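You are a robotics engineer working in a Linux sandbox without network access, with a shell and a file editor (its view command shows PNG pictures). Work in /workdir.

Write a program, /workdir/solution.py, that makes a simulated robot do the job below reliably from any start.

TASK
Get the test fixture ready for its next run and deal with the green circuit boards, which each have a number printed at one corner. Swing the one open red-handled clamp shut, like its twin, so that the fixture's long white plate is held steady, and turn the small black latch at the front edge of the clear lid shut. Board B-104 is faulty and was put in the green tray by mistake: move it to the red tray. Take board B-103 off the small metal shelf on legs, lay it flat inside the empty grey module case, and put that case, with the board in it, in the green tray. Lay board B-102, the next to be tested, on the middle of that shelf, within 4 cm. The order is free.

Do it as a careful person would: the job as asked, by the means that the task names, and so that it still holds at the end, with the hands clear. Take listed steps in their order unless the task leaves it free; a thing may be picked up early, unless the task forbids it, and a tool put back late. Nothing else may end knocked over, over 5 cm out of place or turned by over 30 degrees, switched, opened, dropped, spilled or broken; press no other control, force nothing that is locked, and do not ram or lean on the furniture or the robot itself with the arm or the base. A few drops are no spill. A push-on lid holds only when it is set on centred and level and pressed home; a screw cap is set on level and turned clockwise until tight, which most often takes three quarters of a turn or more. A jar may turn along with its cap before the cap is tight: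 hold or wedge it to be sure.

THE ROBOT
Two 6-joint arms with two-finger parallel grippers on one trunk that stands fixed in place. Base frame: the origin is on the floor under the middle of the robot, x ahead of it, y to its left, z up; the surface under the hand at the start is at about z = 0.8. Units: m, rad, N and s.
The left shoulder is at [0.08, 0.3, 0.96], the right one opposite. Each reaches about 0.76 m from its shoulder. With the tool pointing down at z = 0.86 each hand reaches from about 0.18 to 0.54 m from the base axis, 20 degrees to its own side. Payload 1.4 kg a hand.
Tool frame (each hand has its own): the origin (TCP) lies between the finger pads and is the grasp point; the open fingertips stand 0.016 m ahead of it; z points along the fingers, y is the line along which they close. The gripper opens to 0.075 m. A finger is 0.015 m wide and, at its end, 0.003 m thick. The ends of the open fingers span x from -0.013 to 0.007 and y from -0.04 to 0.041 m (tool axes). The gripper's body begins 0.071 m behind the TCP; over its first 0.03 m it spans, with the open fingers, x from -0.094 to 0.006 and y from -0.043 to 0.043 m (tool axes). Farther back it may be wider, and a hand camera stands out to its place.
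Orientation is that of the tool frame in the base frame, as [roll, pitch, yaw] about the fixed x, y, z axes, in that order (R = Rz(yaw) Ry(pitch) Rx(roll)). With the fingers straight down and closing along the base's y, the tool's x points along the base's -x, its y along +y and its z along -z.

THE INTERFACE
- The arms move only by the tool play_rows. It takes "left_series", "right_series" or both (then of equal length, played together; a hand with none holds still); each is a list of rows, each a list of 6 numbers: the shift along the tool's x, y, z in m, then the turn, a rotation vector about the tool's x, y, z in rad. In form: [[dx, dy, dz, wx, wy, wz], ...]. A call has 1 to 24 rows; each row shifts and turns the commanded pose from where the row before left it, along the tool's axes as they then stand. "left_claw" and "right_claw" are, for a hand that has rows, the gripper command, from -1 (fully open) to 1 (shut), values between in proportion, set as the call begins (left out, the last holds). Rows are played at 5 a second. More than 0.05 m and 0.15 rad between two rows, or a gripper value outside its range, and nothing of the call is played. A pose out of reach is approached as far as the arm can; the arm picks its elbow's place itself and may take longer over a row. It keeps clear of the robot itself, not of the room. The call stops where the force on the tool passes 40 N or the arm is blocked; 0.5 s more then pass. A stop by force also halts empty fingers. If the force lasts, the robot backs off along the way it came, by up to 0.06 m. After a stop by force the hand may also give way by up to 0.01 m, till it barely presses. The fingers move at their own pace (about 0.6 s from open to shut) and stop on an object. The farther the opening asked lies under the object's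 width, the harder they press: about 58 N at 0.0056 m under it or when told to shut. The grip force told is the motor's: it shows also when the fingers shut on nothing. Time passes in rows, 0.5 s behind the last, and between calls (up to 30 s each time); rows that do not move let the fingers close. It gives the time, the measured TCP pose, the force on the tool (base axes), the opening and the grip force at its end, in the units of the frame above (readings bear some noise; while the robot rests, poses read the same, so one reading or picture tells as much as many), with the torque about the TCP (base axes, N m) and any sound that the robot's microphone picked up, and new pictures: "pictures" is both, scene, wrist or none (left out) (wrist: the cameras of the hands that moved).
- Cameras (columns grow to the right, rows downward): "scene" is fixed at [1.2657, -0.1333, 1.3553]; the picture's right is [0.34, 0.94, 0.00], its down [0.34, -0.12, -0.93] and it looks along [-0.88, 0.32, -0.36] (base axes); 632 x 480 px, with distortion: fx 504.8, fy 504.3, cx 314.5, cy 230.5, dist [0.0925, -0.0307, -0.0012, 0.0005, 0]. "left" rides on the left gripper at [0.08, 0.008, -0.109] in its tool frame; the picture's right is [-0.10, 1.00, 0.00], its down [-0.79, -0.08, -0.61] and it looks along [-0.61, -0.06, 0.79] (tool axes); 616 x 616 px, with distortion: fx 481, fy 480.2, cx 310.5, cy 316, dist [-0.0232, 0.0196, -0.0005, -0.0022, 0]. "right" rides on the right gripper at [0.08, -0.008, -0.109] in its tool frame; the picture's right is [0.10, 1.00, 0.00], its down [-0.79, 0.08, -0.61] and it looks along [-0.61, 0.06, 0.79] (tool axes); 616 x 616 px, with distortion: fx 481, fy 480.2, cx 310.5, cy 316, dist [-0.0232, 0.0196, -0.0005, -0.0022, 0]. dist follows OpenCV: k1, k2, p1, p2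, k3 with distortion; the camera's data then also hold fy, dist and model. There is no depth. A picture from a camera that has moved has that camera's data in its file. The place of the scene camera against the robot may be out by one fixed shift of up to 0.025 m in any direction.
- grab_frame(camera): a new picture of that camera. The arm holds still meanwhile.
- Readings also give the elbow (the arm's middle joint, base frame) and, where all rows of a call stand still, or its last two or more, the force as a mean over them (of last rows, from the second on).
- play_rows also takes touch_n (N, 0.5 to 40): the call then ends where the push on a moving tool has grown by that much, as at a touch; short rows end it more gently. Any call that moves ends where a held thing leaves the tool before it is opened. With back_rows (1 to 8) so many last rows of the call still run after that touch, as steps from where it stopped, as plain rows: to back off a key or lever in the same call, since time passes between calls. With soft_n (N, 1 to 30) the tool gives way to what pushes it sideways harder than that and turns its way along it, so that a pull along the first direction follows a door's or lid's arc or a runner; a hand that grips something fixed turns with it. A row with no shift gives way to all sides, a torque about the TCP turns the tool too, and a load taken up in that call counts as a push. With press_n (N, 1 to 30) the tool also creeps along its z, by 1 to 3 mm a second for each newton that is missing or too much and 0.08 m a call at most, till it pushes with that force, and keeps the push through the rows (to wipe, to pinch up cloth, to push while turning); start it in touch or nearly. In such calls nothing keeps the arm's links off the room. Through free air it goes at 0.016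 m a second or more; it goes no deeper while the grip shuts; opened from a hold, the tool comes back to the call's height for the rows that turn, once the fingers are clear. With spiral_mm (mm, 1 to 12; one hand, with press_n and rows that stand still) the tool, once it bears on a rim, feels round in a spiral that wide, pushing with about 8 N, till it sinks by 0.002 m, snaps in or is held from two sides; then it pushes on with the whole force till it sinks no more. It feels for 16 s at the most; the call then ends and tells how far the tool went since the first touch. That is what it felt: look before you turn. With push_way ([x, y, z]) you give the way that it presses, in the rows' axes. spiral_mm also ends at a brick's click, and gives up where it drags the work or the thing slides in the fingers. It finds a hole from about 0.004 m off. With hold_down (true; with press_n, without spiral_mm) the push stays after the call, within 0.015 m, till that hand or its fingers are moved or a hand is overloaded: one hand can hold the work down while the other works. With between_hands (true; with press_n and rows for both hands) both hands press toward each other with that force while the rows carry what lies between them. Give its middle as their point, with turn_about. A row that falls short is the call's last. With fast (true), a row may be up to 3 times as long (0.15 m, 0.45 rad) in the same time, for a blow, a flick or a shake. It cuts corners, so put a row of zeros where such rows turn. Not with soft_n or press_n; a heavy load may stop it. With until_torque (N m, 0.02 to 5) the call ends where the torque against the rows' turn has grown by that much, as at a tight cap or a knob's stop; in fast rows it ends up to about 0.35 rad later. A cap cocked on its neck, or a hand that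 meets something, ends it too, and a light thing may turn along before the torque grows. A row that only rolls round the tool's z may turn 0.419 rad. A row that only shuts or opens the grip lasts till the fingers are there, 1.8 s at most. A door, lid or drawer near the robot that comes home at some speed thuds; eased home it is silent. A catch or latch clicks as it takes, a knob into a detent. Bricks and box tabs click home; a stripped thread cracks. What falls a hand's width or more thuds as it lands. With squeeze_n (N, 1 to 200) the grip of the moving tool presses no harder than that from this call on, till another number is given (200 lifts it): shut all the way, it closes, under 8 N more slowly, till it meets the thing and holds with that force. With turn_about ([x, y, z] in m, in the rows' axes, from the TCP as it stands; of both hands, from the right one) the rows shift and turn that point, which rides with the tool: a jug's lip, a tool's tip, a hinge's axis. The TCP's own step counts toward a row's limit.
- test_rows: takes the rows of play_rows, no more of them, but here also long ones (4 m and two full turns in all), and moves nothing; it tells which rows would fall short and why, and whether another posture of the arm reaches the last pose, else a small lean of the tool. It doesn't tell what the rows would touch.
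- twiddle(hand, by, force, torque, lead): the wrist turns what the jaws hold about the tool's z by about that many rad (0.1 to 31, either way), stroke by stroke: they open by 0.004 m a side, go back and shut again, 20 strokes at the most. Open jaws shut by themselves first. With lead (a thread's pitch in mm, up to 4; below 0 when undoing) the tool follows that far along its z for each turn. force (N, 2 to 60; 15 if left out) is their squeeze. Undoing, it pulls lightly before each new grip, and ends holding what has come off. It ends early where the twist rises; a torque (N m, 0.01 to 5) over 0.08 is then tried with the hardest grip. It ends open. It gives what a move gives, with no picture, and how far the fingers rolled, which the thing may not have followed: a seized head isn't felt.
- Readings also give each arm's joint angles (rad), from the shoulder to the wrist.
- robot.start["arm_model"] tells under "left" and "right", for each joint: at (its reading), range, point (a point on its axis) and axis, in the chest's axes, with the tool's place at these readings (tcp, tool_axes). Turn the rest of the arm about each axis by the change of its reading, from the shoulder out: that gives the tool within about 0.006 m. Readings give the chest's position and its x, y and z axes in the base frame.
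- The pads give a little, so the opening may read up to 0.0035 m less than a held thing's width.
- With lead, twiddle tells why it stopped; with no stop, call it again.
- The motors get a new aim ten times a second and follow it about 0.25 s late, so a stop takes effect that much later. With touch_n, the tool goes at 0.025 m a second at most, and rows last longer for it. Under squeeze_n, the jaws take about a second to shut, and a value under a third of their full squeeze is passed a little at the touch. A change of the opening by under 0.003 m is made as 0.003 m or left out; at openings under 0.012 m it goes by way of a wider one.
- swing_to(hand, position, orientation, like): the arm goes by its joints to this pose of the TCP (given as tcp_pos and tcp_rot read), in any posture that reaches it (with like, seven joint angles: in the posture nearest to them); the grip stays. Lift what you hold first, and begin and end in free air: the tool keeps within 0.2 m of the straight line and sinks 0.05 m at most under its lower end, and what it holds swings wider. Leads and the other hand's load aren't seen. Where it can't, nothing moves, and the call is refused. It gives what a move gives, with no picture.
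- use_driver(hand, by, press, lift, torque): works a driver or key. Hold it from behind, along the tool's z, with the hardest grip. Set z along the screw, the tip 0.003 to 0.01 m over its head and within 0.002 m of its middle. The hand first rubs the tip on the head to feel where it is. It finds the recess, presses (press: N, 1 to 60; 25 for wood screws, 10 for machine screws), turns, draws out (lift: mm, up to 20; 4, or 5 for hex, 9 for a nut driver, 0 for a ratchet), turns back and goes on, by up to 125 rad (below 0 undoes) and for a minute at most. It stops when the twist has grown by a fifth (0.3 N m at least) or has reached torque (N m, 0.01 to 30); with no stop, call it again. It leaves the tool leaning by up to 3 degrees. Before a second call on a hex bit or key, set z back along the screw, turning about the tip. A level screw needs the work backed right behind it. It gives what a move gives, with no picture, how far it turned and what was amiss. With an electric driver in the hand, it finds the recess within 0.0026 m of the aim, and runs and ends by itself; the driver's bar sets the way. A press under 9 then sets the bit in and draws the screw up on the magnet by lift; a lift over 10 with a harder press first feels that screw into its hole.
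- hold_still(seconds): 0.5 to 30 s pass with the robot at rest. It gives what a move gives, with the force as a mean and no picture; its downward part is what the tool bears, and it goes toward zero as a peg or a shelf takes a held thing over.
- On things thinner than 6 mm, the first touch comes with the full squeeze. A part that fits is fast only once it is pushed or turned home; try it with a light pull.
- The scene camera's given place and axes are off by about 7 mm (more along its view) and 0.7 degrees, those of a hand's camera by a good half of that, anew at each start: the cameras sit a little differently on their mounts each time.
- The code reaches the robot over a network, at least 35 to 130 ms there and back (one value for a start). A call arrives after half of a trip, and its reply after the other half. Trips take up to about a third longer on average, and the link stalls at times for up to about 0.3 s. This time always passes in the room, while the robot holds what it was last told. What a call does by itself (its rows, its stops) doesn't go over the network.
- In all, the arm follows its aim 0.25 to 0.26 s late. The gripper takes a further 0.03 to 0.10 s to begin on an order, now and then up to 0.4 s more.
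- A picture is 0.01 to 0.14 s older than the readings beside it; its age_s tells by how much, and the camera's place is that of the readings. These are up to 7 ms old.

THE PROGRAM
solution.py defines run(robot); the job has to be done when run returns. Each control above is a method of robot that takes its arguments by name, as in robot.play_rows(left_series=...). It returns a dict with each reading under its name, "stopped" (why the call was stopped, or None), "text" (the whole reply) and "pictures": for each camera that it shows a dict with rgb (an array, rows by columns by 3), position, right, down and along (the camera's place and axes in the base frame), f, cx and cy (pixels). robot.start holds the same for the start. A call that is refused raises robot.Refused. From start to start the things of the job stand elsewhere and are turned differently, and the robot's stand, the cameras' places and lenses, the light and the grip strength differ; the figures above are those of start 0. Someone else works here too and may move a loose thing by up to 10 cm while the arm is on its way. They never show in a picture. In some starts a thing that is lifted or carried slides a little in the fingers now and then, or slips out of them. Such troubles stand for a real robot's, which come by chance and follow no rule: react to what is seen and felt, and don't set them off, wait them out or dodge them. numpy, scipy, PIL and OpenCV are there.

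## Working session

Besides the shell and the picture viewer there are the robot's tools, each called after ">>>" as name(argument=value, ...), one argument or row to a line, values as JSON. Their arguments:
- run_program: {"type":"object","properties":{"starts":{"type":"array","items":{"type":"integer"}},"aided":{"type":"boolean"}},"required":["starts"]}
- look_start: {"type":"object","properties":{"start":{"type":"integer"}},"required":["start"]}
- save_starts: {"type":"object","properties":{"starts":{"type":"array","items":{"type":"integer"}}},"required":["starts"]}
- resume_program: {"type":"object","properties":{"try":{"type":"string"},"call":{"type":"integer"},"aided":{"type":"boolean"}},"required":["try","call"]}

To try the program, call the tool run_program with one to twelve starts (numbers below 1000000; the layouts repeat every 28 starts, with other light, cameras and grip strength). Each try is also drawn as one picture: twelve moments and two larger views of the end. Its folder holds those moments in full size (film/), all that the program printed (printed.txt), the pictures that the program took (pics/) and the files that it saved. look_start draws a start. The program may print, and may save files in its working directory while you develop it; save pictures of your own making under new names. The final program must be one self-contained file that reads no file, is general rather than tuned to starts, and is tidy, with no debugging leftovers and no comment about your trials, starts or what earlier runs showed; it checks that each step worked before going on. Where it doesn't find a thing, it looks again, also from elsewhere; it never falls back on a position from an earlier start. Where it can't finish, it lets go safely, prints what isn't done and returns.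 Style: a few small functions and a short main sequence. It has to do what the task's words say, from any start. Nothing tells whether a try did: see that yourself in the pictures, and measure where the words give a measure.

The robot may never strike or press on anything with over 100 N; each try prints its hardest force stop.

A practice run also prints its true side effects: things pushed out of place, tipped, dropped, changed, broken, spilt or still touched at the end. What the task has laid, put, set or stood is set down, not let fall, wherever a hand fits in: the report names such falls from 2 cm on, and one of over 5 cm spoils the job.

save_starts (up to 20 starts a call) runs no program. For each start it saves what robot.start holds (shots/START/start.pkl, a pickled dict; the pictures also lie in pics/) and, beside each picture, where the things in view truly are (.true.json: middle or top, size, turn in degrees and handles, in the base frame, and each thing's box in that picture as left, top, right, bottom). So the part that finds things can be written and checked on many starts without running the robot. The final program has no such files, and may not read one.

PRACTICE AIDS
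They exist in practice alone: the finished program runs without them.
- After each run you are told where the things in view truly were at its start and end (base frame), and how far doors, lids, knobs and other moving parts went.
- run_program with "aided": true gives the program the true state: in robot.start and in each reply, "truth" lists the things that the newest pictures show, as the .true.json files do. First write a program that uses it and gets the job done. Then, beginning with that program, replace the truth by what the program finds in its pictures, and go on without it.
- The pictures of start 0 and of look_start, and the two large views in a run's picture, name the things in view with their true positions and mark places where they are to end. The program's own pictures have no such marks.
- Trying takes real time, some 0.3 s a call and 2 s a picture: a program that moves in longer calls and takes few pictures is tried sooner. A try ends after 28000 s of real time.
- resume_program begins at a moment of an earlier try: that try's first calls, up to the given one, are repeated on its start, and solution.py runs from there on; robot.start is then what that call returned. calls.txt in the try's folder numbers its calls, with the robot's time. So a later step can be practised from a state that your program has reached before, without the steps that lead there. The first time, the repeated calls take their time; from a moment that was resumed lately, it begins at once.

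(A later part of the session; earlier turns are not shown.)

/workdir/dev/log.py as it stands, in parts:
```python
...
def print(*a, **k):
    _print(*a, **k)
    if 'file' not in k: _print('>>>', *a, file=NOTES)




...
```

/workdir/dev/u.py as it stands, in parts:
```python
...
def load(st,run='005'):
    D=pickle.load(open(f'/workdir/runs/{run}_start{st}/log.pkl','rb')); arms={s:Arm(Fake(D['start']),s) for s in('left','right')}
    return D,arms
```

View /workdir/runs/069_start387/film.png

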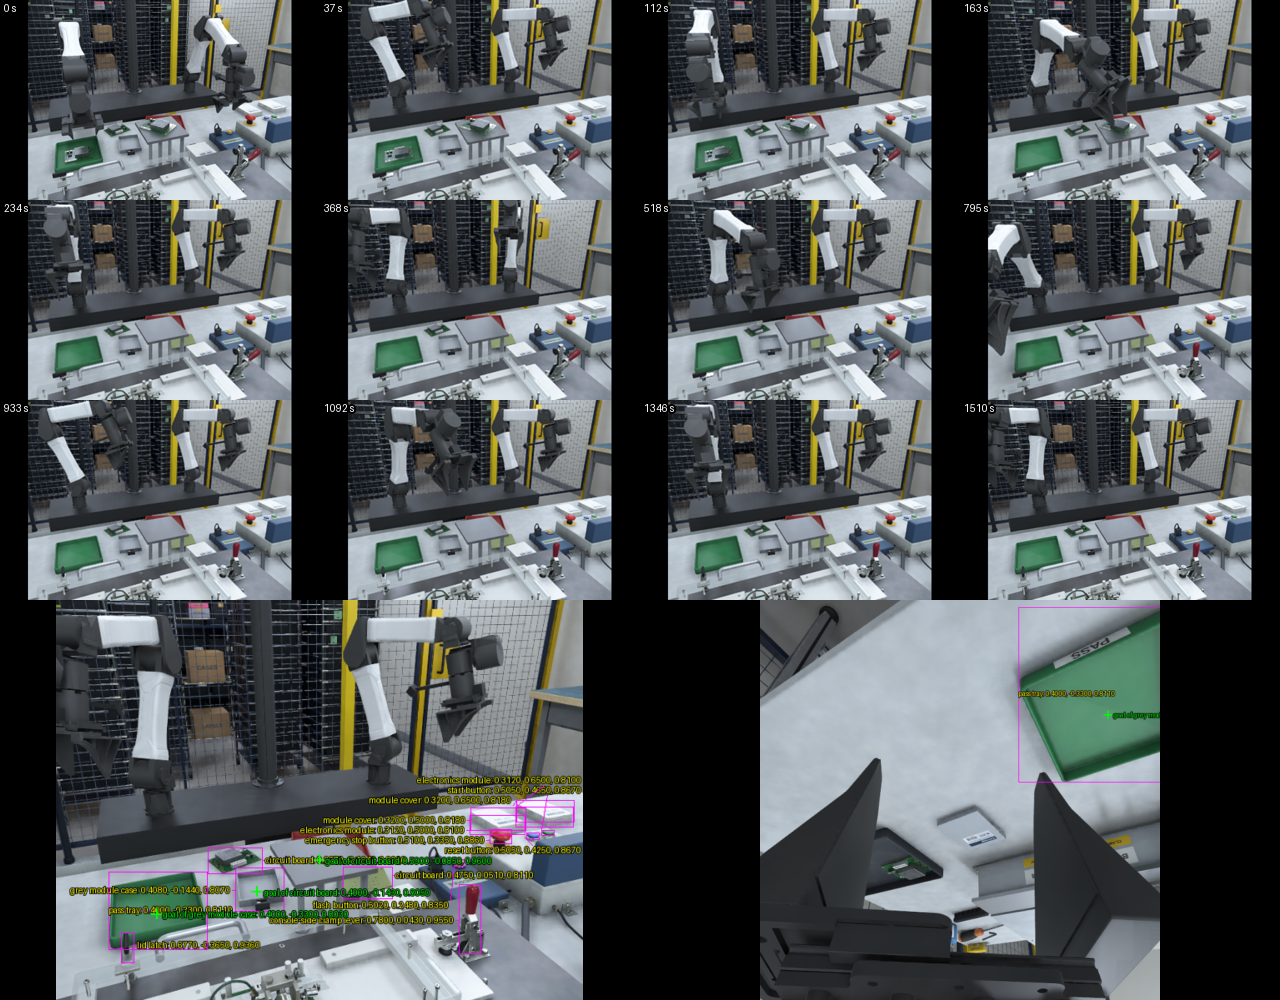

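```bash
cd /workdir && cat src/p6.py src/p8.py
```

```text
from p5 import *

Grip = namedtuple("Grip", "pose width cost edge_on")
BOARD_GRIPS = [(10, -3, 4, 90, 45.8, 0), (5, 3.2, 4, 0, 58.2, 1)]
CASE_GRIPS = [(64, 0, 3, 0, 26, 0), (-50.6, 0, 6, 90, 3.2, 0.5)]
YAWS = turn(2, np.arange(0, 360, 15) * DEG)
SEATS = shift(z=0.0018) @ YAWS[::12]


@cache
def grips(shape):
    """Ways to hold the shape, from rows of: fingertips' x, y, z (mm), azimuth (degrees), width (mm), cost.

    Leaning far gives reach, but then the camera sees the load edge-on and can't tell its pose.
    """
    def clear(grip):
        fingers = apply(grip.pose, np.array(finger_points(opening(grip)))[:, :3] / 1000)
        return Obstacles([(np.eye(4), shape.boxes)]).distance(fingers).min() > 0.0017

    return list(filter(clear, [
        Grip(shift(x / 1000, y / 1000, z / 1000 + 0.006 * abs(np.sin(tilt)) + 0.013 * max(tilt - 0.9, 0)) @ aim(azimuth * DEG + flip, tilt) @ shift(z=-0.016),
             width / 1000, cost + (tilt / 0.6) ** 2, tilt > 45 * DEG)
        for x, y, z, azimuth, width, cost in (BOARD_GRIPS if shape is BOARD else CASE_GRIPS)
        for flip in (0, np.pi) for tilt in np.arange(-20, 71, 10) * DEG]))


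def walled(support):
    return support not in (None, "shelf")


def opening(grip):
    return grip.width + 0.014


def hover(T):
    return shift(z=0.03) @ T @ shift(z=-0.02)


def effort(arm, poses, gap, obstacles, slack=0.):
    """How awkward each tool pose is, coming from above; infinite where the hand can't get there."""
    reach = np.minimum(arm.solve(poses)[1], arm.solve(hover(poses))[1]) + slack
    cost, fine = np.full(reach.shape, np.inf), reach > 0.003
    fine[fine] = obstacles.room(arm, poses[fine], gap) + slack > 0.001
    room = obstacles.room(arm, hover(poses[fine]), gap) + slack
    cost[fine] = np.where(room > 0.004, 0.02 / reach[fine] + 0.01 / np.clip(room, 0.004, 0.03), np.inf)
    return cost


def efforts(world, shape, places, without=None):
    """The effort for each arm, grip and place of the shape."""
    return np.array([[effort(arm, places @ grip.pose, opening(grip), obstacles) + grip.cost / 2 for grip in grips(shape)]
                     for arm, obstacles in ((arm, world.obstacles(arm, without)) for arm in world.arms)])


def spots(world, name, shape):
    """Free places to put a thing down for a while: on the table near both arms or, for a board, on the empty shelf."""
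    others = [thing for other, thing in world.things.items() if other not in (name, "shelf")]
    taken = Obstacles([(thing.pose, np.c_[thing.shape.boxes.min((0, 2)), thing.shape.boxes.max((0, 2))]) for thing in others]
                      + [(world.station(), np.divide(STATION, 1000))])
    depths = world.station()[0, 3] + TABLE_EDGE + np.arange(0.05, 0.3, 0.025)
    places = np.array([shift(x, y, TABLE) @ yaw for x in depths for y in np.arange(-0.36, 0.37, 0.03) for yaw in YAWS[::2]])
    places = list(places[taken.distance(apply(places, shape.ends[:, 0])).min(1) > 0.015])
    if shape is BOARD and all(thing.height < SHELF_TOP - 0.02 for thing in others):
        places += [levelled(world.station()) @ shift(-0.034, y) @ yaw for y in (-0.03, 0.03) for yaw in YAWS]
    return np.array(places)


def plan(world, name, support, goals, failed):
    """The arm and grip for the next move of a thing, unlike those that failed, and the spots to go by if it can't go straight to a goal."""
    thing = world.things[name]
    start, end = efforts(world, thing.shape, thing.pose[None])[..., 0], efforts(world, thing.shape, goals, name).min(-1)
    end[:, [grip.edge_on and walled(support) for grip in grips(thing.shape)]] += 6
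    for arm, bad in failed:
        start[world.arms.index(arm)] += [0.7 * alike(grip.pose, bad.pose, 0.01, 0.2) + 0.5 * (grip is bad) for grip in grips(thing.shape)]
    rest = end
    if (start + end).min() > 6:
        places = spots(world, name, thing.shape)
        middle = efforts(world, thing.shape, places, name)
        detour = 0.5 + 1.5 * sum(norm(places[:, :3, 3] - T[:3, 3], axis=1) for T in (thing.pose, goals[0]))
        for _ in range(2):
            via = middle + detour + (middle + rest[..., None]).min((0, 1))
            rest = np.minimum(end, via.min(-1))
    best = np.unravel_index((start + rest).argmin(), start.shape)
    plan.dbg = [start[best], rest[best], end[best]]  #DEV
    if np.isinf(start[best] + rest[best]):
        raise Trouble("no grip leads to its goal")
    return world.arms[best[0]], grips(thing.shape)[best[1]], places[via[best] < rest[best] + 0.3] if rest[best] < end[best] else None


class Load:
    """A thing in the hand, and its pose in the tool's frame."""

    def __init__(self, name, shape, where, grip):
        self.name, self.shape, self.grip = name, shape, grip
        self.pose = self.pinched(where)

    def pinched(self, T):
        """The pose next to T in which the thing sits centred and square between the pads."""
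        return pose(*(six(T @ self.grip.pose) * (1, 0, 1, 0, 1, 0)).reshape(2, 3)) @ inv(self.grip.pose)


def grips_well(arm, grip):
    return max(grip.width - 0.0045, 0.0008) < arm.gap < grip.width + 0.002


def lift(arm):
    start = arm.tool()
    arm.follow(np.concatenate([arm.between(start, shift(z=0.02) @ start, 0.007), arm.between(shift(z=0.02) @ start, hover(start), 0.01)]))


def pick(world, arm, name, grip):
    """Take a thing up, from where a last look shows it."""
    arm.open_to(opening(grip))
    world.travel(arm, hover(world.things[name].pose @ grip.pose))
    if not (world.look(arm, name) and alike(hover(world.seen[name] @ grip.pose), arm.tool(), 0.02, 0.2)):
        raise Trouble("it is no longer where it was")
    where = world.seen[name]
    arm.settle(where @ shift(z=0.02) @ grip.pose, 0.002)
    if arm.settle(where @ grip.pose, 0.0015, 2) > 0.005:
        raise Trouble("the fingers don't get down beside it")
    arm.open_to(0)
    note("gripped", arm.gap * 1000, grip.width * 1000)  #DEV
    if not grips_well(arm, grip):
        arm.open_to(opening(grip))
        raise Trouble("the grip missed")
    arm.held = Load(name, world.things.pop(name).shape, inv(arm.tool()) @ where, grip)
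    lift(arm)
    world.look(arm)


def easiest(world, arm, goals):
    """The index of the goal for the held thing that the hand gets to best."""
    poses = goals @ inv(arm.held.pose)
    cost = effort(arm, poses, opening(arm.held.grip), world.obstacles(arm), 0.004)
    if np.isinf(cost.min()):
        raise Trouble("the goal is out of reach with this grip")
    return (cost + 0.1 * norm(arm.solve(poses)[0] - arm.q, axis=1)).argmin()


def sight_past_load(world, arm, support, near):
    """Look at the support from beside the pose near, where the load hides the least of it."""
    def worth(T):
        seen = edges_in_view(world.pic, thing.shape, inv(T @ arm.lens()) @ thing.pose, blockers(world.pic, []))
        return min(seen[lengthwise].mean(), seen[~lengthwise].mean()) - norm((T - near)[:3, 3] * (1, 1, 3))

    thing, steps = world.things[support], (-0.06, -0.03, 0, 0.03, 0.06)
    lengthwise, poses = np.ptp(thing.shape.ends[..., 0], axis=1) > 0, pose(list(product(steps, steps, (0, 0.03, 0.06)))) @ near
    poses = poses[(world.obstacles(arm).room(arm, poses, arm.gap, arm.held) > MARGIN) & (arm.solve(poses)[1] > 0.003)]
    for view in sorted([near, *poses], key=worth)[::-4][:3]:
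        note("vantage", (view - near)[:3, 3] * 1000, worth(view))  #DEV
        world.travel(arm, view)
        if world.look(arm, support):
            return
    raise Trouble(f"the {support} is no longer where it was")


def release(world, arm, z=None):
    held, arm.held = arm.held, None
    world.things[held.name] = Thing(held.shape, levelled(arm.tool() @ held.pose, z), 0.003)
    arm.open_to(opening(held.grip))
    lift(arm)
    world.look(arm, held.name)


def lower(world, arm, target):
    """Lower the load by short steps, which the joints follow best; returns how high above its target it comes to rest."""
    for height in (0.025, 0.02, 0.016, 0.012, 0.006, -0.001):
        if height > 0.015:
            world.look(arm)
        arm.go(shift(z=height) @ target(), 0.006)
        note("lower", height, (arm.tool() - target())[:3, 3] * 1000, six(inv(target()) @ arm.tool())[3:] / DEG)  #DEV
        above = (arm.tool() - target())[2, 3]
        if above > height + 0.004 and height < 0.015:
            break
    return above


def place(world, arm, support, places):
    """Set the held thing down at one of the places, which are given in its support's frame (None: the base frame)."""
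    def goals():
        return levelled(world.things[support].pose) @ places if support else places

    def target():
        return goals()[goal] @ inv(arm.held.pose)

    for attempt in range(5):
        goal = easiest(world, arm, goals())
        if walled(support):
            sight_past_load(world, arm, support, hover(target()))
            goal = easiest(world, arm, goals())
        world.travel(arm, hover(target()))
        if lower(world, arm, target) < (0.006 if support == "case" else 0.013 + 0.003 * attempt * arm.held.grip.edge_on):
            return release(world, arm)
        lift(arm)
    raise Trouble("it doesn't go down into its place")


def recover(world):
    """After a trouble: see where a lost load fell, or lift the hands clear and set down what is still held."""
    world.seen = {}
    for arm in world.busy:
        if arm.held and not grips_well(arm, arm.held.grip):
            name, over_shelf = arm.held.name, SHELF.half[0] > abs((inv(world.station()) @ arm.tool() @ arm.held.pose)[:2, 3]).max()
            release(world, arm, SHELF_TOP if over_shelf else TABLE)
            return world.find(name)
        if world.obstacles(arm).room(arm, arm.tool()[None], arm.gap, arm.held)[0] < MARGIN:
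            lift(arm)
        if arm.held:
            world.look(arm)
            place(world, arm, None, spots(world, arm.held.name, arm.held.shape))


def bring(world, name, support, places, tolerance):
    """Bring a thing to one of the places in its support's frame (None: the base frame), unless it is seen there."""
    troubled, failed = False, []
    for _ in range(14):
        try:
            if troubled:
                recover(world)
            if walled(support) and not world.things[name].propped:
                world.find(support)
            world.find(name)
            goals = world.things[support].pose @ places if support else places
            off = six(inv(goals) @ world.things[name].pose)
            if ((norm(off[:, :2], axis=1) < tolerance) & (abs(off[:, 2]) < 0.004) & (abs(off[:, 5]) < 0.2)).any():
                return True
            arm, grip, between = plan(world, name, support, goals, failed[1:])
            failed.append((arm, grip))
            note("PLAN", name, arm.side, grip.width, np.arccos(-grip.pose[2, 2]) / DEG, between is not None, np.hstack(plan.dbg))  #DEV
            pick(world, arm, name, grip)
            place(world, arm, *((support, places) if between is None else (None, between)))
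            troubled, failed = False, []
        except Trouble as trouble:
            print(f"{name}: {trouble}")
            troubled = True
    put_down_here(world)
    return False


def put_down_here(world):
    """The last resort for what a hand still holds: lower it until it touches, and let go."""
    for arm in (arm for arm in world.arms if arm.held):
        with suppress(Trouble):
            arm.go(shift(z=TABLE - (arm.tool() @ arm.held.pose)[2, 3]) @ arm.tool(), 0.005, touch_n=12)
        with suppress(Trouble):
            release(world, arm)


def ready_case(world):
    """Move the empty case to where a board goes in well, if it doesn't lie so."""
    with suppress(Trouble):
        world.find("case")
    now = efforts(world, BOARD, world.things["case"].pose @ SEATS).min()
    note("case ease", now)  #DEV
    if now > 1.35:
        places = spots(world, "case", CASE)
        ease = np.min([efforts(world, BOARD, places @ seat, "case")[:, [grip.width < 0.05 for grip in grips(BOARD)]] for seat in SEATS], (0, 1, 2))
        ease += 1.5 * norm(places[:, :3, 3] - world.things["case"].pose[:3, 3], axis=1)
        bring(world, "case", None, places[ease < ease.min() + 0.15], 0.02)


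def fill_case(world):
    return bring(world, "B-103", "case", SEATS, 0.005)


def stow_case(world):
    """Put the case in the green tray, with the board as a part of it on the way."""
    seat = inv(world.things["case"].pose) @ world.things.pop("B-103").pose
    world.things["case"].shape = FULL_CASE
    stowed = bring(world, "case", "green tray", TRAY_FLOOR @ YAWS[[0, 1, 2, 10, 11, 12, 13, 14, 22, 23]] @ shift(-0.006), 0.025)
    world.things["case"].shape, world.things["B-103"] = CASE, Thing(BOARD, world.things["case"].pose @ seat, 0.003)
    return stowed
from p7 import *


def get_bearings(world):
    for shifted in (0, 9, -9, 4):
        try:
            world.survey(shifted)
            note({n: t.pose[:3, 3] * 1000 for n, t in world.things.items()})  #DEV
            return True
        except Trouble as trouble:
            print(trouble)
    return False


def sort_boards(world):
    """See to B-104, B-103 and the case; what is seen to be in its place stays untouched."""
    world.seen = {}
    rejected, filled = bring(world, "B-104", "red tray", TRAY_FLOOR @ YAWS, 0.03), fill_case(world)
    return {"B-104 in the red tray": rejected, "B-103 in the case": filled, "the case in the green tray": rejected and filled and stow_case(world)}


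def run(robot):
    world = World(robot)
    if not get_bearings(world):
        return print("Not done: the whole job.")
    ready_case(world)
    sort_boards(world)
    done = {f"the {name} shut": shut(world, name) for name in LEVERS}
    done.update(sort_boards(world))
    done["B-102 on the shelf"] = done["B-103 in the case"] and bring(world, "B-102", "shelf", YAWS, 0.02)
    with suppress(Trouble):
        world.travel(world.busy[0], home(world.busy[0]))
    print("All done." if all(done.values()) else "Not done: " + ", ".join(step for step in done if not done[step]) + ".")
```

```bash
cd /workdir && cat src/p4.py src/p5.py
```

```text
from p3 import *

ROOM = [(-500, 2000, -2000, 2000, 0, 800), (-200, 165, -700, 700, 800, 878), (-30, 107, -67, 67, 800, 1700),
        (0, 139, 230, 370, 800, 1020), (0, 139, -370, -230, 800, 1020)]
UNEXPLORED = [(480, 2000, -2000, 2000, 800, 1000), (0, 2000, -2000, 2000, 800, 830)]
STATION = [(-64, 64, -64, 64, -30, 0), *[(x - 8, x + 8, y - 8, y + 8, -161, 0) for x in (-48, 48) for y in (-48, 48)],
           (85, 400, -640, 218, -161, -81), (100, 300, -414, 108, -161, -31), (82, 120, -259, -149, -81, -11),
           (170, 400, -344, 41, -81, 39), (-88, 33, 129, 211, -161, -137), (-100, 30, 241, 341, -161, -126),
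           (-105, -75, 265, 295, -161, -76), (-120, 75, 361, 680, -161, -96), (-105, -55, 395, 445, -161, -71),
           (35, 70, 361, 680, -161, 0), (200, 290, 311, 420, -161, 9), (-50, 150, 680, 850, -161, 200),
           (-345, -205, 535, 850, -161, -135), (-95, 15, -555, -445, -161, -147), (-70, 110, -800, -620, -161, -135)]
LEVER_BOXES = {"clamp": (178, 202, 105, 215, -81, 35), "latch": (62, 94, -304, -256, -81, -15)}
TABLE_EDGE, MARGIN = -0.385, 0.012


def finger_points(gap):
    """Points (x, y, z in mm, and a radius of zero) on the fingers."""
    return [(x, side * (500 * gap + y), z, 0) for side in (-1, 1) for z in (16, 12, 8, 4, 0, -5, -12, -20, -30, -45)
            for x in np.linspace(6, np.interp(z, (-60, -30, 16), (-94, -40, -6)), 3) for y in (0, np.interp(z, (-60, 16), (25, 3)))]


def hand_spheres(arm, gap):
    """Spheres (x, y, z, radius in mm) that cover the fingers, the gripper and its camera."""
    plate = [(x, y * max(500 * gap + 14, 27), -72, 19) for x in np.linspace(-84, -4, 4) for y in np.linspace(-1, 1, 5)]
    return finger_points(gap) + plate + [(-44, 0, z, 37) for z in (-105, -135, -165)] + [(*1000 * arm.mount[:3, 3], 24), (50, 0, -109, 18), (15, 0, -109, 25)]


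def arm_spheres(arm, q, gap):
    """Centres and radii of spheres that cover the arm from the elbow on, at joint readings q."""
    elbow, pitch, wrist, tool = arm.frames(q)
    parts = [(elbow, [(0, 0, z, 48) for z in np.linspace(0, 1000 * arm.length[2], 7)]), (pitch, [(0, 0, 0, 55)]),
             (wrist, [(x, 0, 0, 42) for x in (0, -40, -72)]), (tool, hand_spheres(arm, gap))]
    centres = np.concatenate([apply(frame, np.array(spheres)[:, :3] / 1000) for frame, spheres in parts], -2)
    return centres, np.concatenate([np.array(spheres)[:, 3] / 1000 for _, spheres in parts])


class Obstacles:
    """Groups of boxes, each group in a frame of its own."""

    def __init__(self, groups):
        self.groups = [(inv(frame), np.array(boxes, np.float32).reshape(-1, 3, 2)) for frame, boxes in groups]

    def distance(self, points):
        """From each point to the nearest box; below zero inside one."""
        nearest = np.full(points.shape[:-1], 1, np.float32)
        for frame, boxes in self.groups:
            local = (frame[:3, :3] @ points.reshape(-1, 3).T + frame[:3, 3:]).astype(np.float32)
            for box in boxes:
                out = np.maximum(box[:, :1] - local, local - box[:, 1:])
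                distance = np.sqrt((np.maximum(out, 0) ** 2).sum(0)) + np.minimum(out.max(0), 0)
                nearest = np.minimum(nearest, distance.reshape(nearest.shape))
        return nearest

    def room(self, arm, poses, gap, load=None, sag=0.):
        """How far the arm and its load stay from everything at each tool pose, if all but the fingers sag; -1 out of reach."""
        q, reach = arm.solve(poses)
        room, reached = np.full(reach.shape, -1.), reach > -0.003
        if reached.any():
            centres, radii = arm_spheres(arm, q[reached], gap)
            room[reached] = (self.distance(centres - np.outer(radii > 0, (0, 0, sag))) - radii - 0.6 * sag * (radii > 0)).min(-1)
            if load:
                room[reached] = np.minimum(room[reached], self.distance(apply(poses[reached] @ load.pose, load.shape.ends[:, 0])).min(-1))
        return room


def bearing(arm, point):
    return np.arctan2(point[..., 1] - arm.base[1], point[..., 0] - arm.base[0])


def waypoints(arm, T):
    """Poses drawn back and raised from T; a load stays as level as it is."""
    radial = bearing(arm, T[:3, 3])
    turns = [T, turn(2, radial - np.arctan2(-T[0, 1], T[1, 1])) @ T] + ([] if arm.held else [aim(radial, 0.3), aim(radial, 0.8)])
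    return [at(T[:3, 3] + (-back * np.cos(radial), -back * np.sin(radial), up), R)
            for R in turns for back in (-0.06, 0, 0.05, 0.11, 0.2) for up in (0, 0.03, 0.07, 0.13, 0.2)]


def route(arm, goal, obstacles):
    """The legs of a free way to the goal, or None; a load is carried low."""
    def room(poses):
        return obstacles.room(arm, poses, arm.gap, arm.held)

    def free(poses):
        allowed = room(ends) - 0.002 + 0.2 * norm(poses[:, None, :3, 3] - ends[:, :3, 3], axis=2)
        return (room(poses) > np.clip(allowed.min(1), -0.5, MARGIN)).all()

    ends = np.array([arm.tool(), goal])
    nodes = np.array(waypoints(arm, ends[0]) + waypoints(arm, goal))
    nodes = np.concatenate([ends, nodes[room(nodes) > MARGIN]])
    features = np.c_[nodes[:, :3, 3], 0.05 * arm.solve(nodes)[0]]
    height = (nodes[:, 2, 3] - TABLE) * (10 if arm.held else 0)
    cost, checked = norm(features[:, None] - features, axis=2) * (1 + height[:, None] + height) + 0.05, set()
    for _ in range(600 if room(ends)[1] > -0.01 else 0):
        length, after = dijkstra(cost, indices=1, return_predecessors=True)
        if np.isinf(length[0]):
            break
        stops = [0]
        while stops[-1] != 1:
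            stops.append(after[stops[-1]])
        for leg in set(zip(stops, stops[1:])) - checked:
            checked.add(leg)
            if not free(arm.between(*nodes[list(leg)], 0.015)):
                cost[leg] = cost[leg[::-1]] = np.inf
        if np.isfinite(cost[stops[:-1], stops[1:]]).all():
            return nodes[stops[1:]]
from p4 import *

SURVEY = [(-15, .16, 1.02, 12), (20, .16, 1.02, 12), (55, .16, 1.02, 12), (55, .2, 1.07, 21), (25, .2, 1.07, 21),
          (-5, .2, 1.07, 21), (0, .22, 1.12, 31), (35, .22, 1.12, 31), (30, .35, 1.18, 40), (0, .35, 1.18, 40)]
TRAY_FLOOR = shift(z=0.0034)


def polar(arm, inward, r, z, tilt):
    azimuth = -np.sign(arm.base[1]) * inward * DEG
    return at((arm.base[0] + r * np.cos(azimuth), arm.base[1] + r * np.sin(azimuth), z), aim(azimuth, tilt * DEG))


def home(arm):
    return polar(arm, -35, 0.2, 1.03, 15)


def best_view(arm, point, distance, obstacles, aside=0.):
    """The cost of the best tool pose that has the point in clear sight, and that pose."""
    swing, tilt, far = (grid.ravel() for grid in np.meshgrid(np.arange(-90, 91, 15) * DEG, np.arange(0, 61, 10) * DEG, (0.85, 1, 1.2, 1.45)))
    poses = at(point, aim(bearing(arm, point) + swing, tilt)) @ pose(-apply(arm.lens(), np.outer(far * distance, (0, -0.28, 1))))
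    sight = (poses @ arm.lens())[:, :3, 3] - point
    reach = arm.solve(poses)[1]
    cost = 3 * abs(far - 1) + 0.5 * (swing - aside) ** 2 + 2 * tilt ** 2 + 0.005 / reach.clip(0.005)
    clear = obstacles.distance(point + sight[:, None] * np.linspace(0.3, 1, 8)[:, None]).min(1) > 0.025
    cost[~clear | (obstacles.room(arm, poses, arm.gap) < 2 * MARGIN) | (reach < 0.005)] = np.inf
    return cost.min(), poses[cost.argmin()]


class World:
    """What is known of the things around the robot, and the arms that move among them."""

    def __init__(self, robot):
        self.arms, self.things = [Arm(robot, side) for side in ("left", "right")], {}
        self.sightings, self.seen, self.busy, self.drift = [], {}, self.arms, np.zeros(3)
        self.pic, self.chance = None, np.random.default_rng(0)

    def station(self):
        """The frame of the fixed things: the shelf's, shifted by what a hand finds at the fixture."""
        return pose(self.drift) @ self.things["shelf"].pose

    def obstacles(self, arm, without=None):
        """All that the arm must keep clear of, while the other arm is at home."""
        other, = (other for other in self.arms if other is not arm)
        fixed = STATION + [box for name, box in LEVER_BOXES.items() if name != without]
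        station = (self.station(), fixed) if "shelf" in self.things else (np.eye(4), UNEXPLORED)
        parked = pose(other.base, (0, 0, bearing(other, home(other)[:3, 3]))), [(-130, 290, -70, 70, 40, 400)]
        return Obstacles([(frame, np.divide(boxes, 1000)) for frame, boxes in ((np.eye(4), ROOM), station, parked)]
                         + [(thing.pose, thing.shape.boxes) for name, thing in self.things.items() if name != without])

    def travel(self, arm, goal):
        """Send the other arm home, then take this one to the goal."""
        for mover, target in [(other, home(other)) for other in self.busy if other is not arm] + [(arm, goal)]:
            legs = route(mover, target, self.obstacles(mover))
            if legs is None:
                raise Trouble("no free way")
            for leg in legs:
                mover.go(leg)
        self.busy = [arm]

    def look_round(self, shifted=0.):
        """A round of pictures by both hands."""
        pics = []
        for arm in self.arms:
            arm.open_to(0.075)
            for inward, *view in SURVEY:
                self.travel(arm, polar(arm, inward + shifted, *view))
                pics.append(arm.picture())
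        return pics

    def views(self, arm, things, sides):
        """Pictures from each side of whichever of the things the arm sees best."""
        for aside in sides:
            cost, view = min((best_view(arm, thing.pose[:3, 3], 0.3, self.obstacles(arm), aside) for thing in things), key=lambda v: v[0])
            if np.isfinite(cost):
                self.travel(arm, view)
                yield arm.picture()

    def calibrate_on_shelf(self, arm):
        """Make sure of an arm's calibration near the fixture."""
        shelf, self.drift = self.things["shelf"], np.zeros(3)
        for pic in self.views(arm, [shelf], (-0.6, 0.6)):
            guess = inv(pic.camera()) @ shelf.pose
            fits = [fit_near(pic, shelf, self.things.values()), *search(pic, SHELF, SHELF_TOP, [WIDE])]
            fits = [fit._replace(pose=SHELF.nearest_twin(fit.pose, guess)) for fit in fits if fit.score > 0.45]
            self.sightings += [sighting(pic, shelf, fit) for fit in fits if alike(fit.pose, guess, 0.05, 0.15)][:1]
            note("shelf view", *fits, *[(pic.camera() @ fit.pose - shelf.pose)[:3, 3] * 1000 for fit in fits])  #DEV
            calibrate(self.sightings, (100, 30, 10, 4, 3))

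    def survey(self, shifted):
        """Calibrate the arms and find the things of the job."""
        pics, things = self.look_round(shifted), {}
        for arm in self.arms:
            arm.find_fingertips([pic for pic in pics if pic.arm is arm])
        sightings = calibrate_on_boards(pics)
        for arm in self.arms[::-1] if sightings else ():
            pics += self.views(arm, {s.thing for s in sightings}, (0, -0.7, 0.7)[:max(0, 6 - sum(s.arm is arm for s in sightings))])
        self.sightings = calibrate_on_boards(pics)
        for name, shape, z in (("shelf", SHELF, SHELF_TOP), ("green tray", GREEN_TRAY, TABLE), ("red tray", RED_TRAY, TABLE), ("case", CASE, TABLE)):
            places = locate(pics, shape, z)
            if not places:
                raise Trouble(f"the {name} was not found")
            things[name] = Thing(shape, shape.nearest_twin(places[0], np.eye(4)))
        things["B-104"], things["B-103"] = Thing(BOARD, things["green tray"].pose @ TRAY_FLOOR), Thing(BOARD, things["shelf"].pose)
        elsewhere = Obstacles([(things["shelf"].pose, np.divide(STATION, 1000)), (things["green tray"].pose, [centred(.085, .075, -.02, .02)])])
        loose = [s.thing.pose for s in self.sightings if elsewhere.distance(s.thing.pose[:3, 3]) > 0]
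        if not loose:
            raise Trouble("B-102 was not found")
        self.things = {**things, "B-102": Thing(BOARD, levelled(min(loose, key=lambda T: norm(T[:2, 3])), TABLE))}

    def look(self, arm, wanted=None):
        """Take a picture and learn from it; returns whether it shows the wanted thing, which is also sought around its last place."""
        self.pic = pic = arm.picture()
        things = list(self.things.values())
        if arm.held and not arm.held.grip.edge_on:
            fit = fit_held(pic)
            note("held", fit, *([] if fit.pose is None else [(arm.lens() @ fit.pose - arm.held.pose)[:3, 3] * 1000]))  #DEV
            arm.held.pose = arm.lens() @ fit.pose if fit.score else arm.held.pose
        fits = {name: (best_fit if name == wanted else fit_near)(pic, thing, things) for name, thing in self.things.items()}
        fits = {name: fit for name, fit in fits.items() if fit.score > 0.4 and fit.share > 0.3 or fit.score and name == wanted}
        self.sightings += [sighting(pic, self.things[name], fit) for name, fit in fits.items()
                           if alike(pic.camera() @ fit.pose, self.things[name].pose, 0.02, 0.1)]
        calibrate(self.sightings, (10, 4, 3))
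        self.seen = {name: resting(self.things[name].shape, pic.camera() @ fit.pose) for name, fit in fits.items()}
        if wanted in fits and not alike(self.seen[wanted], self.things[wanted].pose, 0.004, 0.04):
            note("MOVED", wanted, (self.seen[wanted] - self.things[wanted].pose)[:3, 3] * 1000)  #DEV
            self.things[wanted] = Thing(self.things[wanted].shape, self.seen[wanted], 0.003)
            self.sightings.append(sighting(pic, self.things[wanted], fits[wanted]))
        report(self, pic, fits, wanted)  #DEV
        return wanted in fits

    def look_about(self, name):
        """Try for a good look at a thing, at its last place and then round about it."""
        thing = self.things[name]
        for x, y, aside in (0, 0, 0), (0, 0, 0.7), (-.08, 0, 0), (.08, 0, 0), (0, -.1, -0.4), (0, .1, 0.4):
            point, distance = thing.pose[:3, 3] + (x, y, 0), 0.19 + 1.7 * thing.shape.half[0]
            views = {arm: best_view(arm, point, distance, self.obstacles(arm), aside) for arm in self.arms}
            arm = min(views, key=lambda arm: views[arm][0] - 0.3 * (arm in self.busy))
            if np.isfinite(views[arm][0]):
                self.travel(arm, views[arm][1])
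                if self.look(arm, name):
                    return True
        return False

    def other_places(self, lost):
        """Where else a thing may be: on the shelf, if that is close by and empty, or where a round of pictures suggests."""
        others, shelf = [thing for thing in self.things.values() if thing is not lost], levelled(self.station())
        if lost.shape is BOARD and norm((shelf - lost.pose)[:2, 3]) < 0.2 and unclaimed(shelf, lost, others, 0.1):
            yield shelf
        places = locate(self.look_round(self.chance.uniform(-10, 10)), lost.shape, TABLE + 0.002, others)
        yield from [T for T in places if unclaimed(T, lost, others) and alike(levelled(lost.pose, TABLE), T, 0.4, 4)][:2]

    def find(self, name):
        """Get a look at a thing, unless the last picture shows it."""
        lost = self.things[name]
        if name in self.seen or self.look_about(name):
            return
        for place in self.other_places(lost):
            self.things[name] = Thing(lost.shape, place, 0.003)
            if self.look_about(name):
                return
        self.things[name] = lost
        raise Trouble(f"{name} was not found")
```

```bash
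cd /workdir && grep -n "left the tool" runs/069_start387/calls.txt | cut -c1-300; head -c 600 runs/069_start387/calls.txt; echo; cat dev/pm.py; n=$(grep -n "left the tool" runs/069_start387/calls.txt | head -1 | cut -d: -f1); sed -n "$((n-14)),$((n+8))p" runs/069_start387/calls.txt | cut -c1-260
```

```text
1 3.0 s play_rows
2 5.6 s play_rows
3 5.7 s grab_frame
4 7.9 s play_rows
5 8.0 s grab_frame
6 10.3 s play_rows
7 10.4 s grab_frame
8 12.0 s play_rows
9 12.1 s grab_frame
10 14.1 s play_rows
11 14.2 s grab_frame
12 16.2 s play_rows
13 16.3 s grab_frame
14 18.0 s play_rows
15 18.1 s grab_frame
16 20.3 s play_rows
17 20.5 s grab_frame
18 22.7 s play_rows
19 22.8 s grab_frame
20 25.2 s play_rows
21 25.3 s grab_frame
22 28.8 s play_rows
23 30.6 s play_rows
24 30.7 s grab_frame
25 33.0 s play_rows
26 33.1 s grab_frame
27 35.3 s play_rows
28 35.4 s grab_frame
29 37.0 s play_rows
30 37.1 s grab_frame

"""pm.py rundir n... : montage of a run's own pictures"""
import sys,glob,cv2,numpy as np
ims=[]
for n in sys.argv[2:]:
    f=[f for f in glob.glob(f'/workdir/runs/{sys.argv[1]}/pics/{int(n):03d}_*.png')][0]
    im=cv2.resize(cv2.imread(f)[:460],(411,307),interpolation=cv2.INTER_AREA); cv2.putText(im,f.split('/')[-1],(4,14),0,.45,(0,255,255),1); ims.append(im)
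while len(ims)%3 and len(ims)>3: ims.append(0*ims[0])
cv2.imwrite('/workdir/v/a.png',np.vstack([np.hstack(ims[i:i+3]) for i in range(0,len(ims),3)]))sed: invalid option -- '1'
Usage: sed [OPTION]... {script-only-if-no-other-script} [input-file]...

  -n, --quiet, --silent
                 suppress automatic printing of pattern space
      --debug
                 annotate program execution
  -e script, --expression=script
                 add the script to the commands to be executed
  -f script-file, --file=script-file
                 add the contents of script-file to the commands to be executed
  --follow-symlinks
                 follow symlinks when processing in place
  -i[SUFFIX], --in-place[=SUFFIX]
                 edit files in place (makes backup if SUFFIX supplied)
  -l N, --line-length=N
                 specify the desired line-wrap length for the 'l' command
  --posix
                 disable all GNU extensions.
  -E, -r, --regexp-extended
                 use extended regular expressions in the script
                 (for portability use POSIX -E).
  -s, --separate
                 consider files as separate rather than as a single,
                 continuous long stream.
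      --sandbox
                 operate in sandbox mode (disable e/r/w commands).
  -u, --unbuffered
                 load minimal amounts of data from the input files and flush
                 the output buffers more often
  -z, --null-data
                 separate lines by NUL characters
      --help     display this help and exit
      --version  output version information and exit

If no -e, --expression, -f, or --file option is given, then the first
non-option argument is taken as the sed script to interpret.  All
remaining arguments are names of input files; if no input files are
specified, then the standard input is read.

GNU sed home page: <https://www.gnu.org/software/sed/>.
General help using GNU software: <https://www.gnu.org/gethelp/>.
```

```bash
cd /workdir && awk '$2>150 && $2<215' runs/069_start387/calls.txt | tr '\n' ';'; echo; python3 - <<'E'
import glob,json,numpy as np
for f in sorted(glob.glob('/workdir/runs/069_start387/pics/*.json'))[30:62]:
    d=json.load(open(f)); print(f.split('/')[-1], np.round(d['position'],3), np.round(d['along'],2))
E
```

```text
85 152.9 s play_rows;86 153.0 s grab_frame;87 158.1 s play_rows;88 159.8 s play_rows;89 159.9 s grab_frame;90 163.2 s play_rows;91 164.4 s play_rows;92 165.6 s play_rows;93 167.4 s play_rows;94 168.6 s play_rows;95 170.4 s play_rows;96 172.6 s play_rows;97 172.8 s grab_frame;98 175.5 s play_rows;99 177.5 s play_rows;100 179.7 s play_rows;101 179.7 s grab_frame;102 183.8 s play_rows;103 183.9 s grab_frame;104 187.9 s play_rows;105 187.9 s grab_frame;106 191.9 s play_rows;107 191.9 s grab_frame;108 196.1 s play_rows;109 196.2 s grab_frame;110 199.8 s play_rows;111 199.9 s grab_frame;112 203.8 s play_rows;113 204.1 s grab_frame;114 208.5 s play_rows;115 208.6 s grab_frame;116 212.3 s play_rows;117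 212.4 s grab_frame;
080_right.json [ 0.299 -0.332  0.964] [ 0.73  0.07 -0.68]
083_right.json [ 0.257 -0.1    0.966] [ 0.34  0.67 -0.67]
085_right.json [ 0.257 -0.04   0.967] [ 0.34  0.67 -0.66]
087_right.json [ 0.256 -0.037  0.94 ] [ 0.34  0.66 -0.67]
089_right.json [ 0.26  -0.037  0.935] [ 0.34  0.67 -0.66]
098_right.json [ 0.26  -0.039  0.965] [ 0.35  0.67 -0.66]
100_right.json [ 0.216 -0.112  1.089] [ 0.39  0.63 -0.67]
102_right.json [ 0.271 -0.219  1.042] [ 0.64  0.37 -0.67]
105_right.json [ 0.362 -0.191  1.089] [ 0.88  0.43 -0.21]
108_right.json [ 0.467 -0.192  1.035] [ 0.75  0.66 -0.03]
118_right.json [ 0.467 -0.195  1.03 ] [ 0.74  0.67 -0.05]
122_right.json [ 0.397 -0.158  1.052] [ 0.51  0.86 -0.03]
125_right.json [ 0.361 -0.121  1.034] [ 0.58  0.47 -0.66]
127_right.json [ 0.366 -0.174  1.005] [ 0.52  0.67 -0.53]
129_right.json [ 0.293 -0.131  1.036] [ 0.54  0.52 -0.66]
132_right.json [ 0.35  -0.094  0.97 ] [ 0.89  0.28 -0.37]
134_right.json [ 0.337 -0.161  1.035] [ 0.73  0.16 -0.66]
136_right.json [ 0.39  -0.087  1.007] [ 0.42  0.75 -0.52]
139_right.json [ 0.368 -0.192  1.091] [ 0.88  0.43 -0.2 ]
141_right.json [ 0.453 -0.287  1.092] [ 0.54  0.81 -0.21]
143_right.json [ 0.319 -0.191  1.131] [ 0.8   0.46 -0.38]
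146_right.json [ 0.398 -0.198  1.118] [ 0.9   0.38 -0.2 ]
148_right.json [ 0.372 -0.189  1.132] [ 0.93  0.02 -0.36]
150_right.json [ 0.429 -0.168  1.092] [ 0.63  0.75 -0.21]
155_left.json [0.117 0.312 1.109] [ 0.72  0.1  -0.68]
157_left.json [0.112 0.282 1.108] [ 0.64 -0.34 -0.69]
159_left.json [0.092 0.259 1.109] [ 0.32 -0.67 -0.67]
161_left.json [0.108 0.235 1.142] [ 0.39 -0.73 -0.56]
164_left.json [0.14  0.264 1.142] [ 0.71 -0.43 -0.56]
166_left.json [0.146 0.303 1.141] [ 0.83 -0.01 -0.55]
168_left.json [0.156 0.296 1.17 ] [ 0.9  -0.11 -0.42]
170_left.json [0.135 0.249 1.17 ] [ 0.67 -0.62 -0.4 ]
```

```bash
cd /workdir && python3 dev/pm.py 069_start387 108 118 122 125 127 132 136 143 150; ./py - <<'E' 2>&1 | tail -5
E
```

```text
(no output)
```

View /workdir/v/a.png

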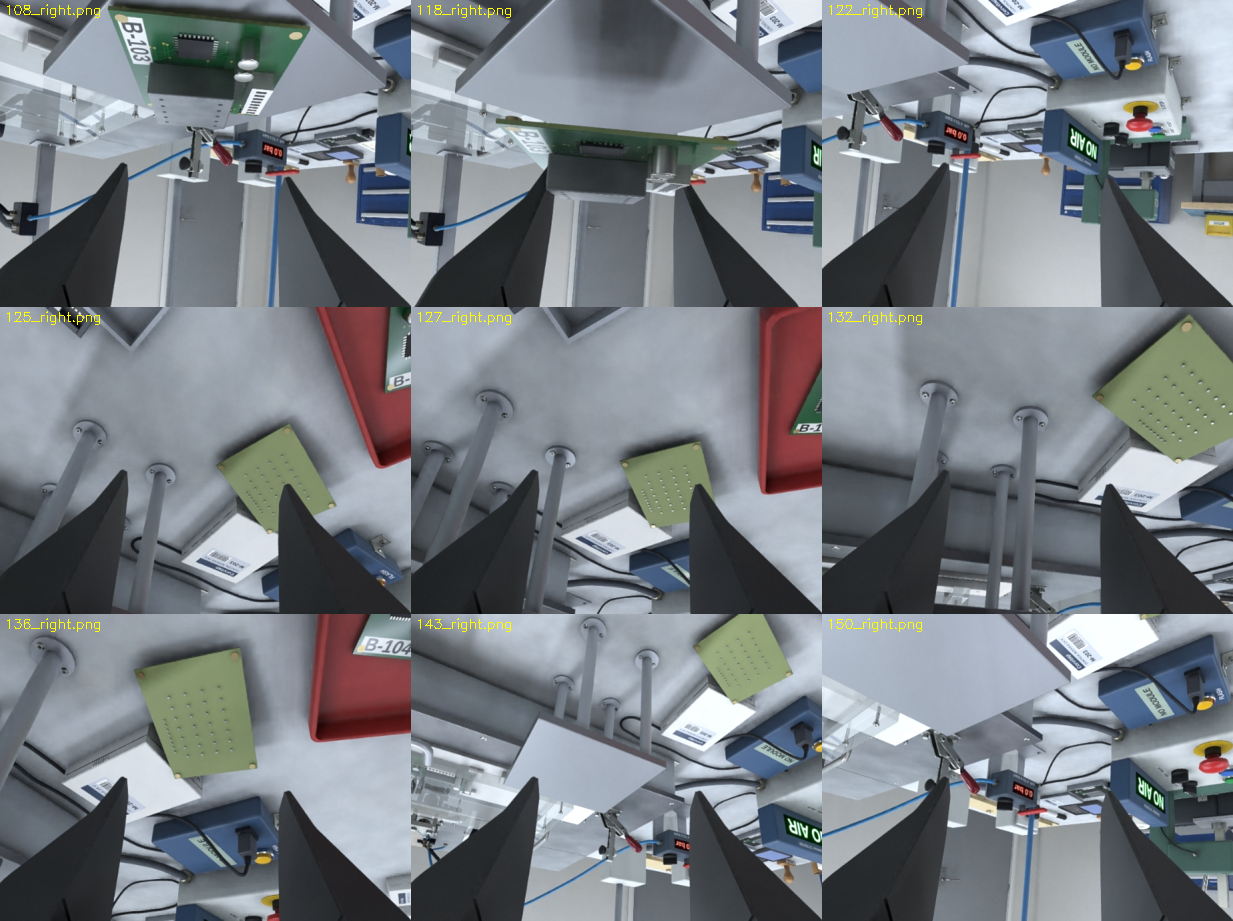

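```bash
cd /workdir && ls runs | sed 's/_.*//' | sort | uniq -c | tr '\n' ' '; echo; for d in runs/0[3-6]*; do if grep -q "left the tool" $d/printed.txt 2>/dev/null; then echo "$d: $(grep 'left the tool' $d/printed.txt | cut -c1-40 | tr '\n' '|') => $(tail -1 $d/printed.txt | cut -c1-50)"; fi; done; cat build.py; ls dev
```

```text
      1 003       2 004       8 005       1 006       2 007       2 008       1 009       2 010       3 011       3 012       4 013       4 014       3 015       2 016       6 017       6 018       1 019       1 020       6 021       6 022       1 023       1 024       1 025       4 026       1 027       1 028       1 029       3 030       1 031       1 032       1 033       1 034       6 035       6 036      12 037       6 038       6 039       6 040       1 041       1 042       1 043       1 044       1 045       1 046       1 047       6 048       6 049       5 050       5 051       6 052       6 053       6 054       1 055       1 056       1 057       1 058       1 059       1 060       1 061       1 062       1 063       1 064       1 065       6 066       6 067       6 068       5 069 
runs/035_start176: case: stopped in row 7 (right hand): the|case: stopped in row 6 (right hand): the| => All done.
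runs/037_start214: B-104: stopped in row 5 (left hand): the| => Not done: B-102 on the shelf.
runs/038_start238: B-103: stopped in row 6 (left hand): the|case: stopped in row 8 (left hand): the | => All done.
runs/039_start253: case: stopped in row 6 (right hand): the| => All done.
runs/039_start277: B-103: stopped in row 8 (left hand): the| => All done.
runs/048_start309: B-104: stopped in row 12 (left hand): th| => All done.
runs/054_start366: B-103: stopped in row 6 (right hand): th| => All done.
runs/055_start367: B-103: stopped in row 6 (right hand): th| => All done.
runs/066_start374: case: stopped in row 5 (right hand): the| => All done.
runs/069_start387: B-103: stopped in row 5 (right hand): th| => Not done: B-103 in the case, the case in the green
"""build.py [dev files...]: joins src/p*.py into solution.py; with dev files, keeps #DEV lines and appends them."""
import sys,glob,re
dev=sys.argv[1:]; out=[]
for f in sorted(glob.glob('/workdir/src/p?.py'))+[f'/workdir/dev/{d}.py' for d in dev]:
    L=[l for l in open(f).read().split('\n') if not re.match(r'from (p\d|u) import \*',l) and (dev or not l.rstrip().endswith('#DEV'))]
    out.append('\n'.join(L).strip('\n'))
open('/workdir/solution.py','w').write('\n\n\n'.join(out)+'\n')
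import py_compile; py_compile.compile('/workdir/solution.py',doraise=True); print(sum(o.count('\n')+3 for o in out),'lines')
R.pkl
bench.py
cal0.pkl
cal11.pkl
cal12.pkl
cam.py
dims.py
drop.py
drop2.py
drop3.py
e1.py
e2.py
e3.py
e4.py
e5.py
e6.py
e7.py
e8.py
ed.py
kin0.py
lev.py
levers.pkl
levers2.pkl
log.py
lv.py
mock.py
mont.py
p0.py
p1.py
pm.py
probe.py
red.py
res.py
res2.py
res3.py
res4.py
res5.py
res_old.py
res_shut.py
show.py
sight.pkl
str.py
sum.py
t1.py
t10.py
t101.py
t102.py
t103.py
t104.py
t105.py
t106.py
t107.py
t108.py
t109.py
t11.py
t110.py
t111.py
t112.py
t113.py
t114.py
t115.py
t116.py
t117.py
t118.py
t119.py
t12.py
t13.py
t14.py
t15.py
t16.py
t17.py
t18.py
t19.py
t2.py
t20.py
t21.py
t22.py
t23.py
t24.py
t25.py
t26.py
t27.py
t28.py
t3.py
t30.py
t31.py
t32.py
t33.py
t34.py
t35.py
t36.py
t37.py
t38.py
t39.py
t4.py
t40.py
t41.py
t42.py
t43.py
t44.py
t45.py
t46.py
t47.py
t48.py
t49.py
t5.py
t50.py
t51.py
t52.py
t53.py
t54.py
t55.py
t56.py
t57.py
t58.py
t59.py
t6.py
t60.py
t61.py
t62.py
t63.py
t64.py
t65.py
t66.py
t67.py
t68.py
t69.py
t7.py
t70.py
t71.py
t72.py
t73.py
t8.py
t80.py
t81.py
t82.py
t83.py
t84.py
t85.py
t86.py
t87.py
t88.py
t9.py
tilt.py
u.py
```

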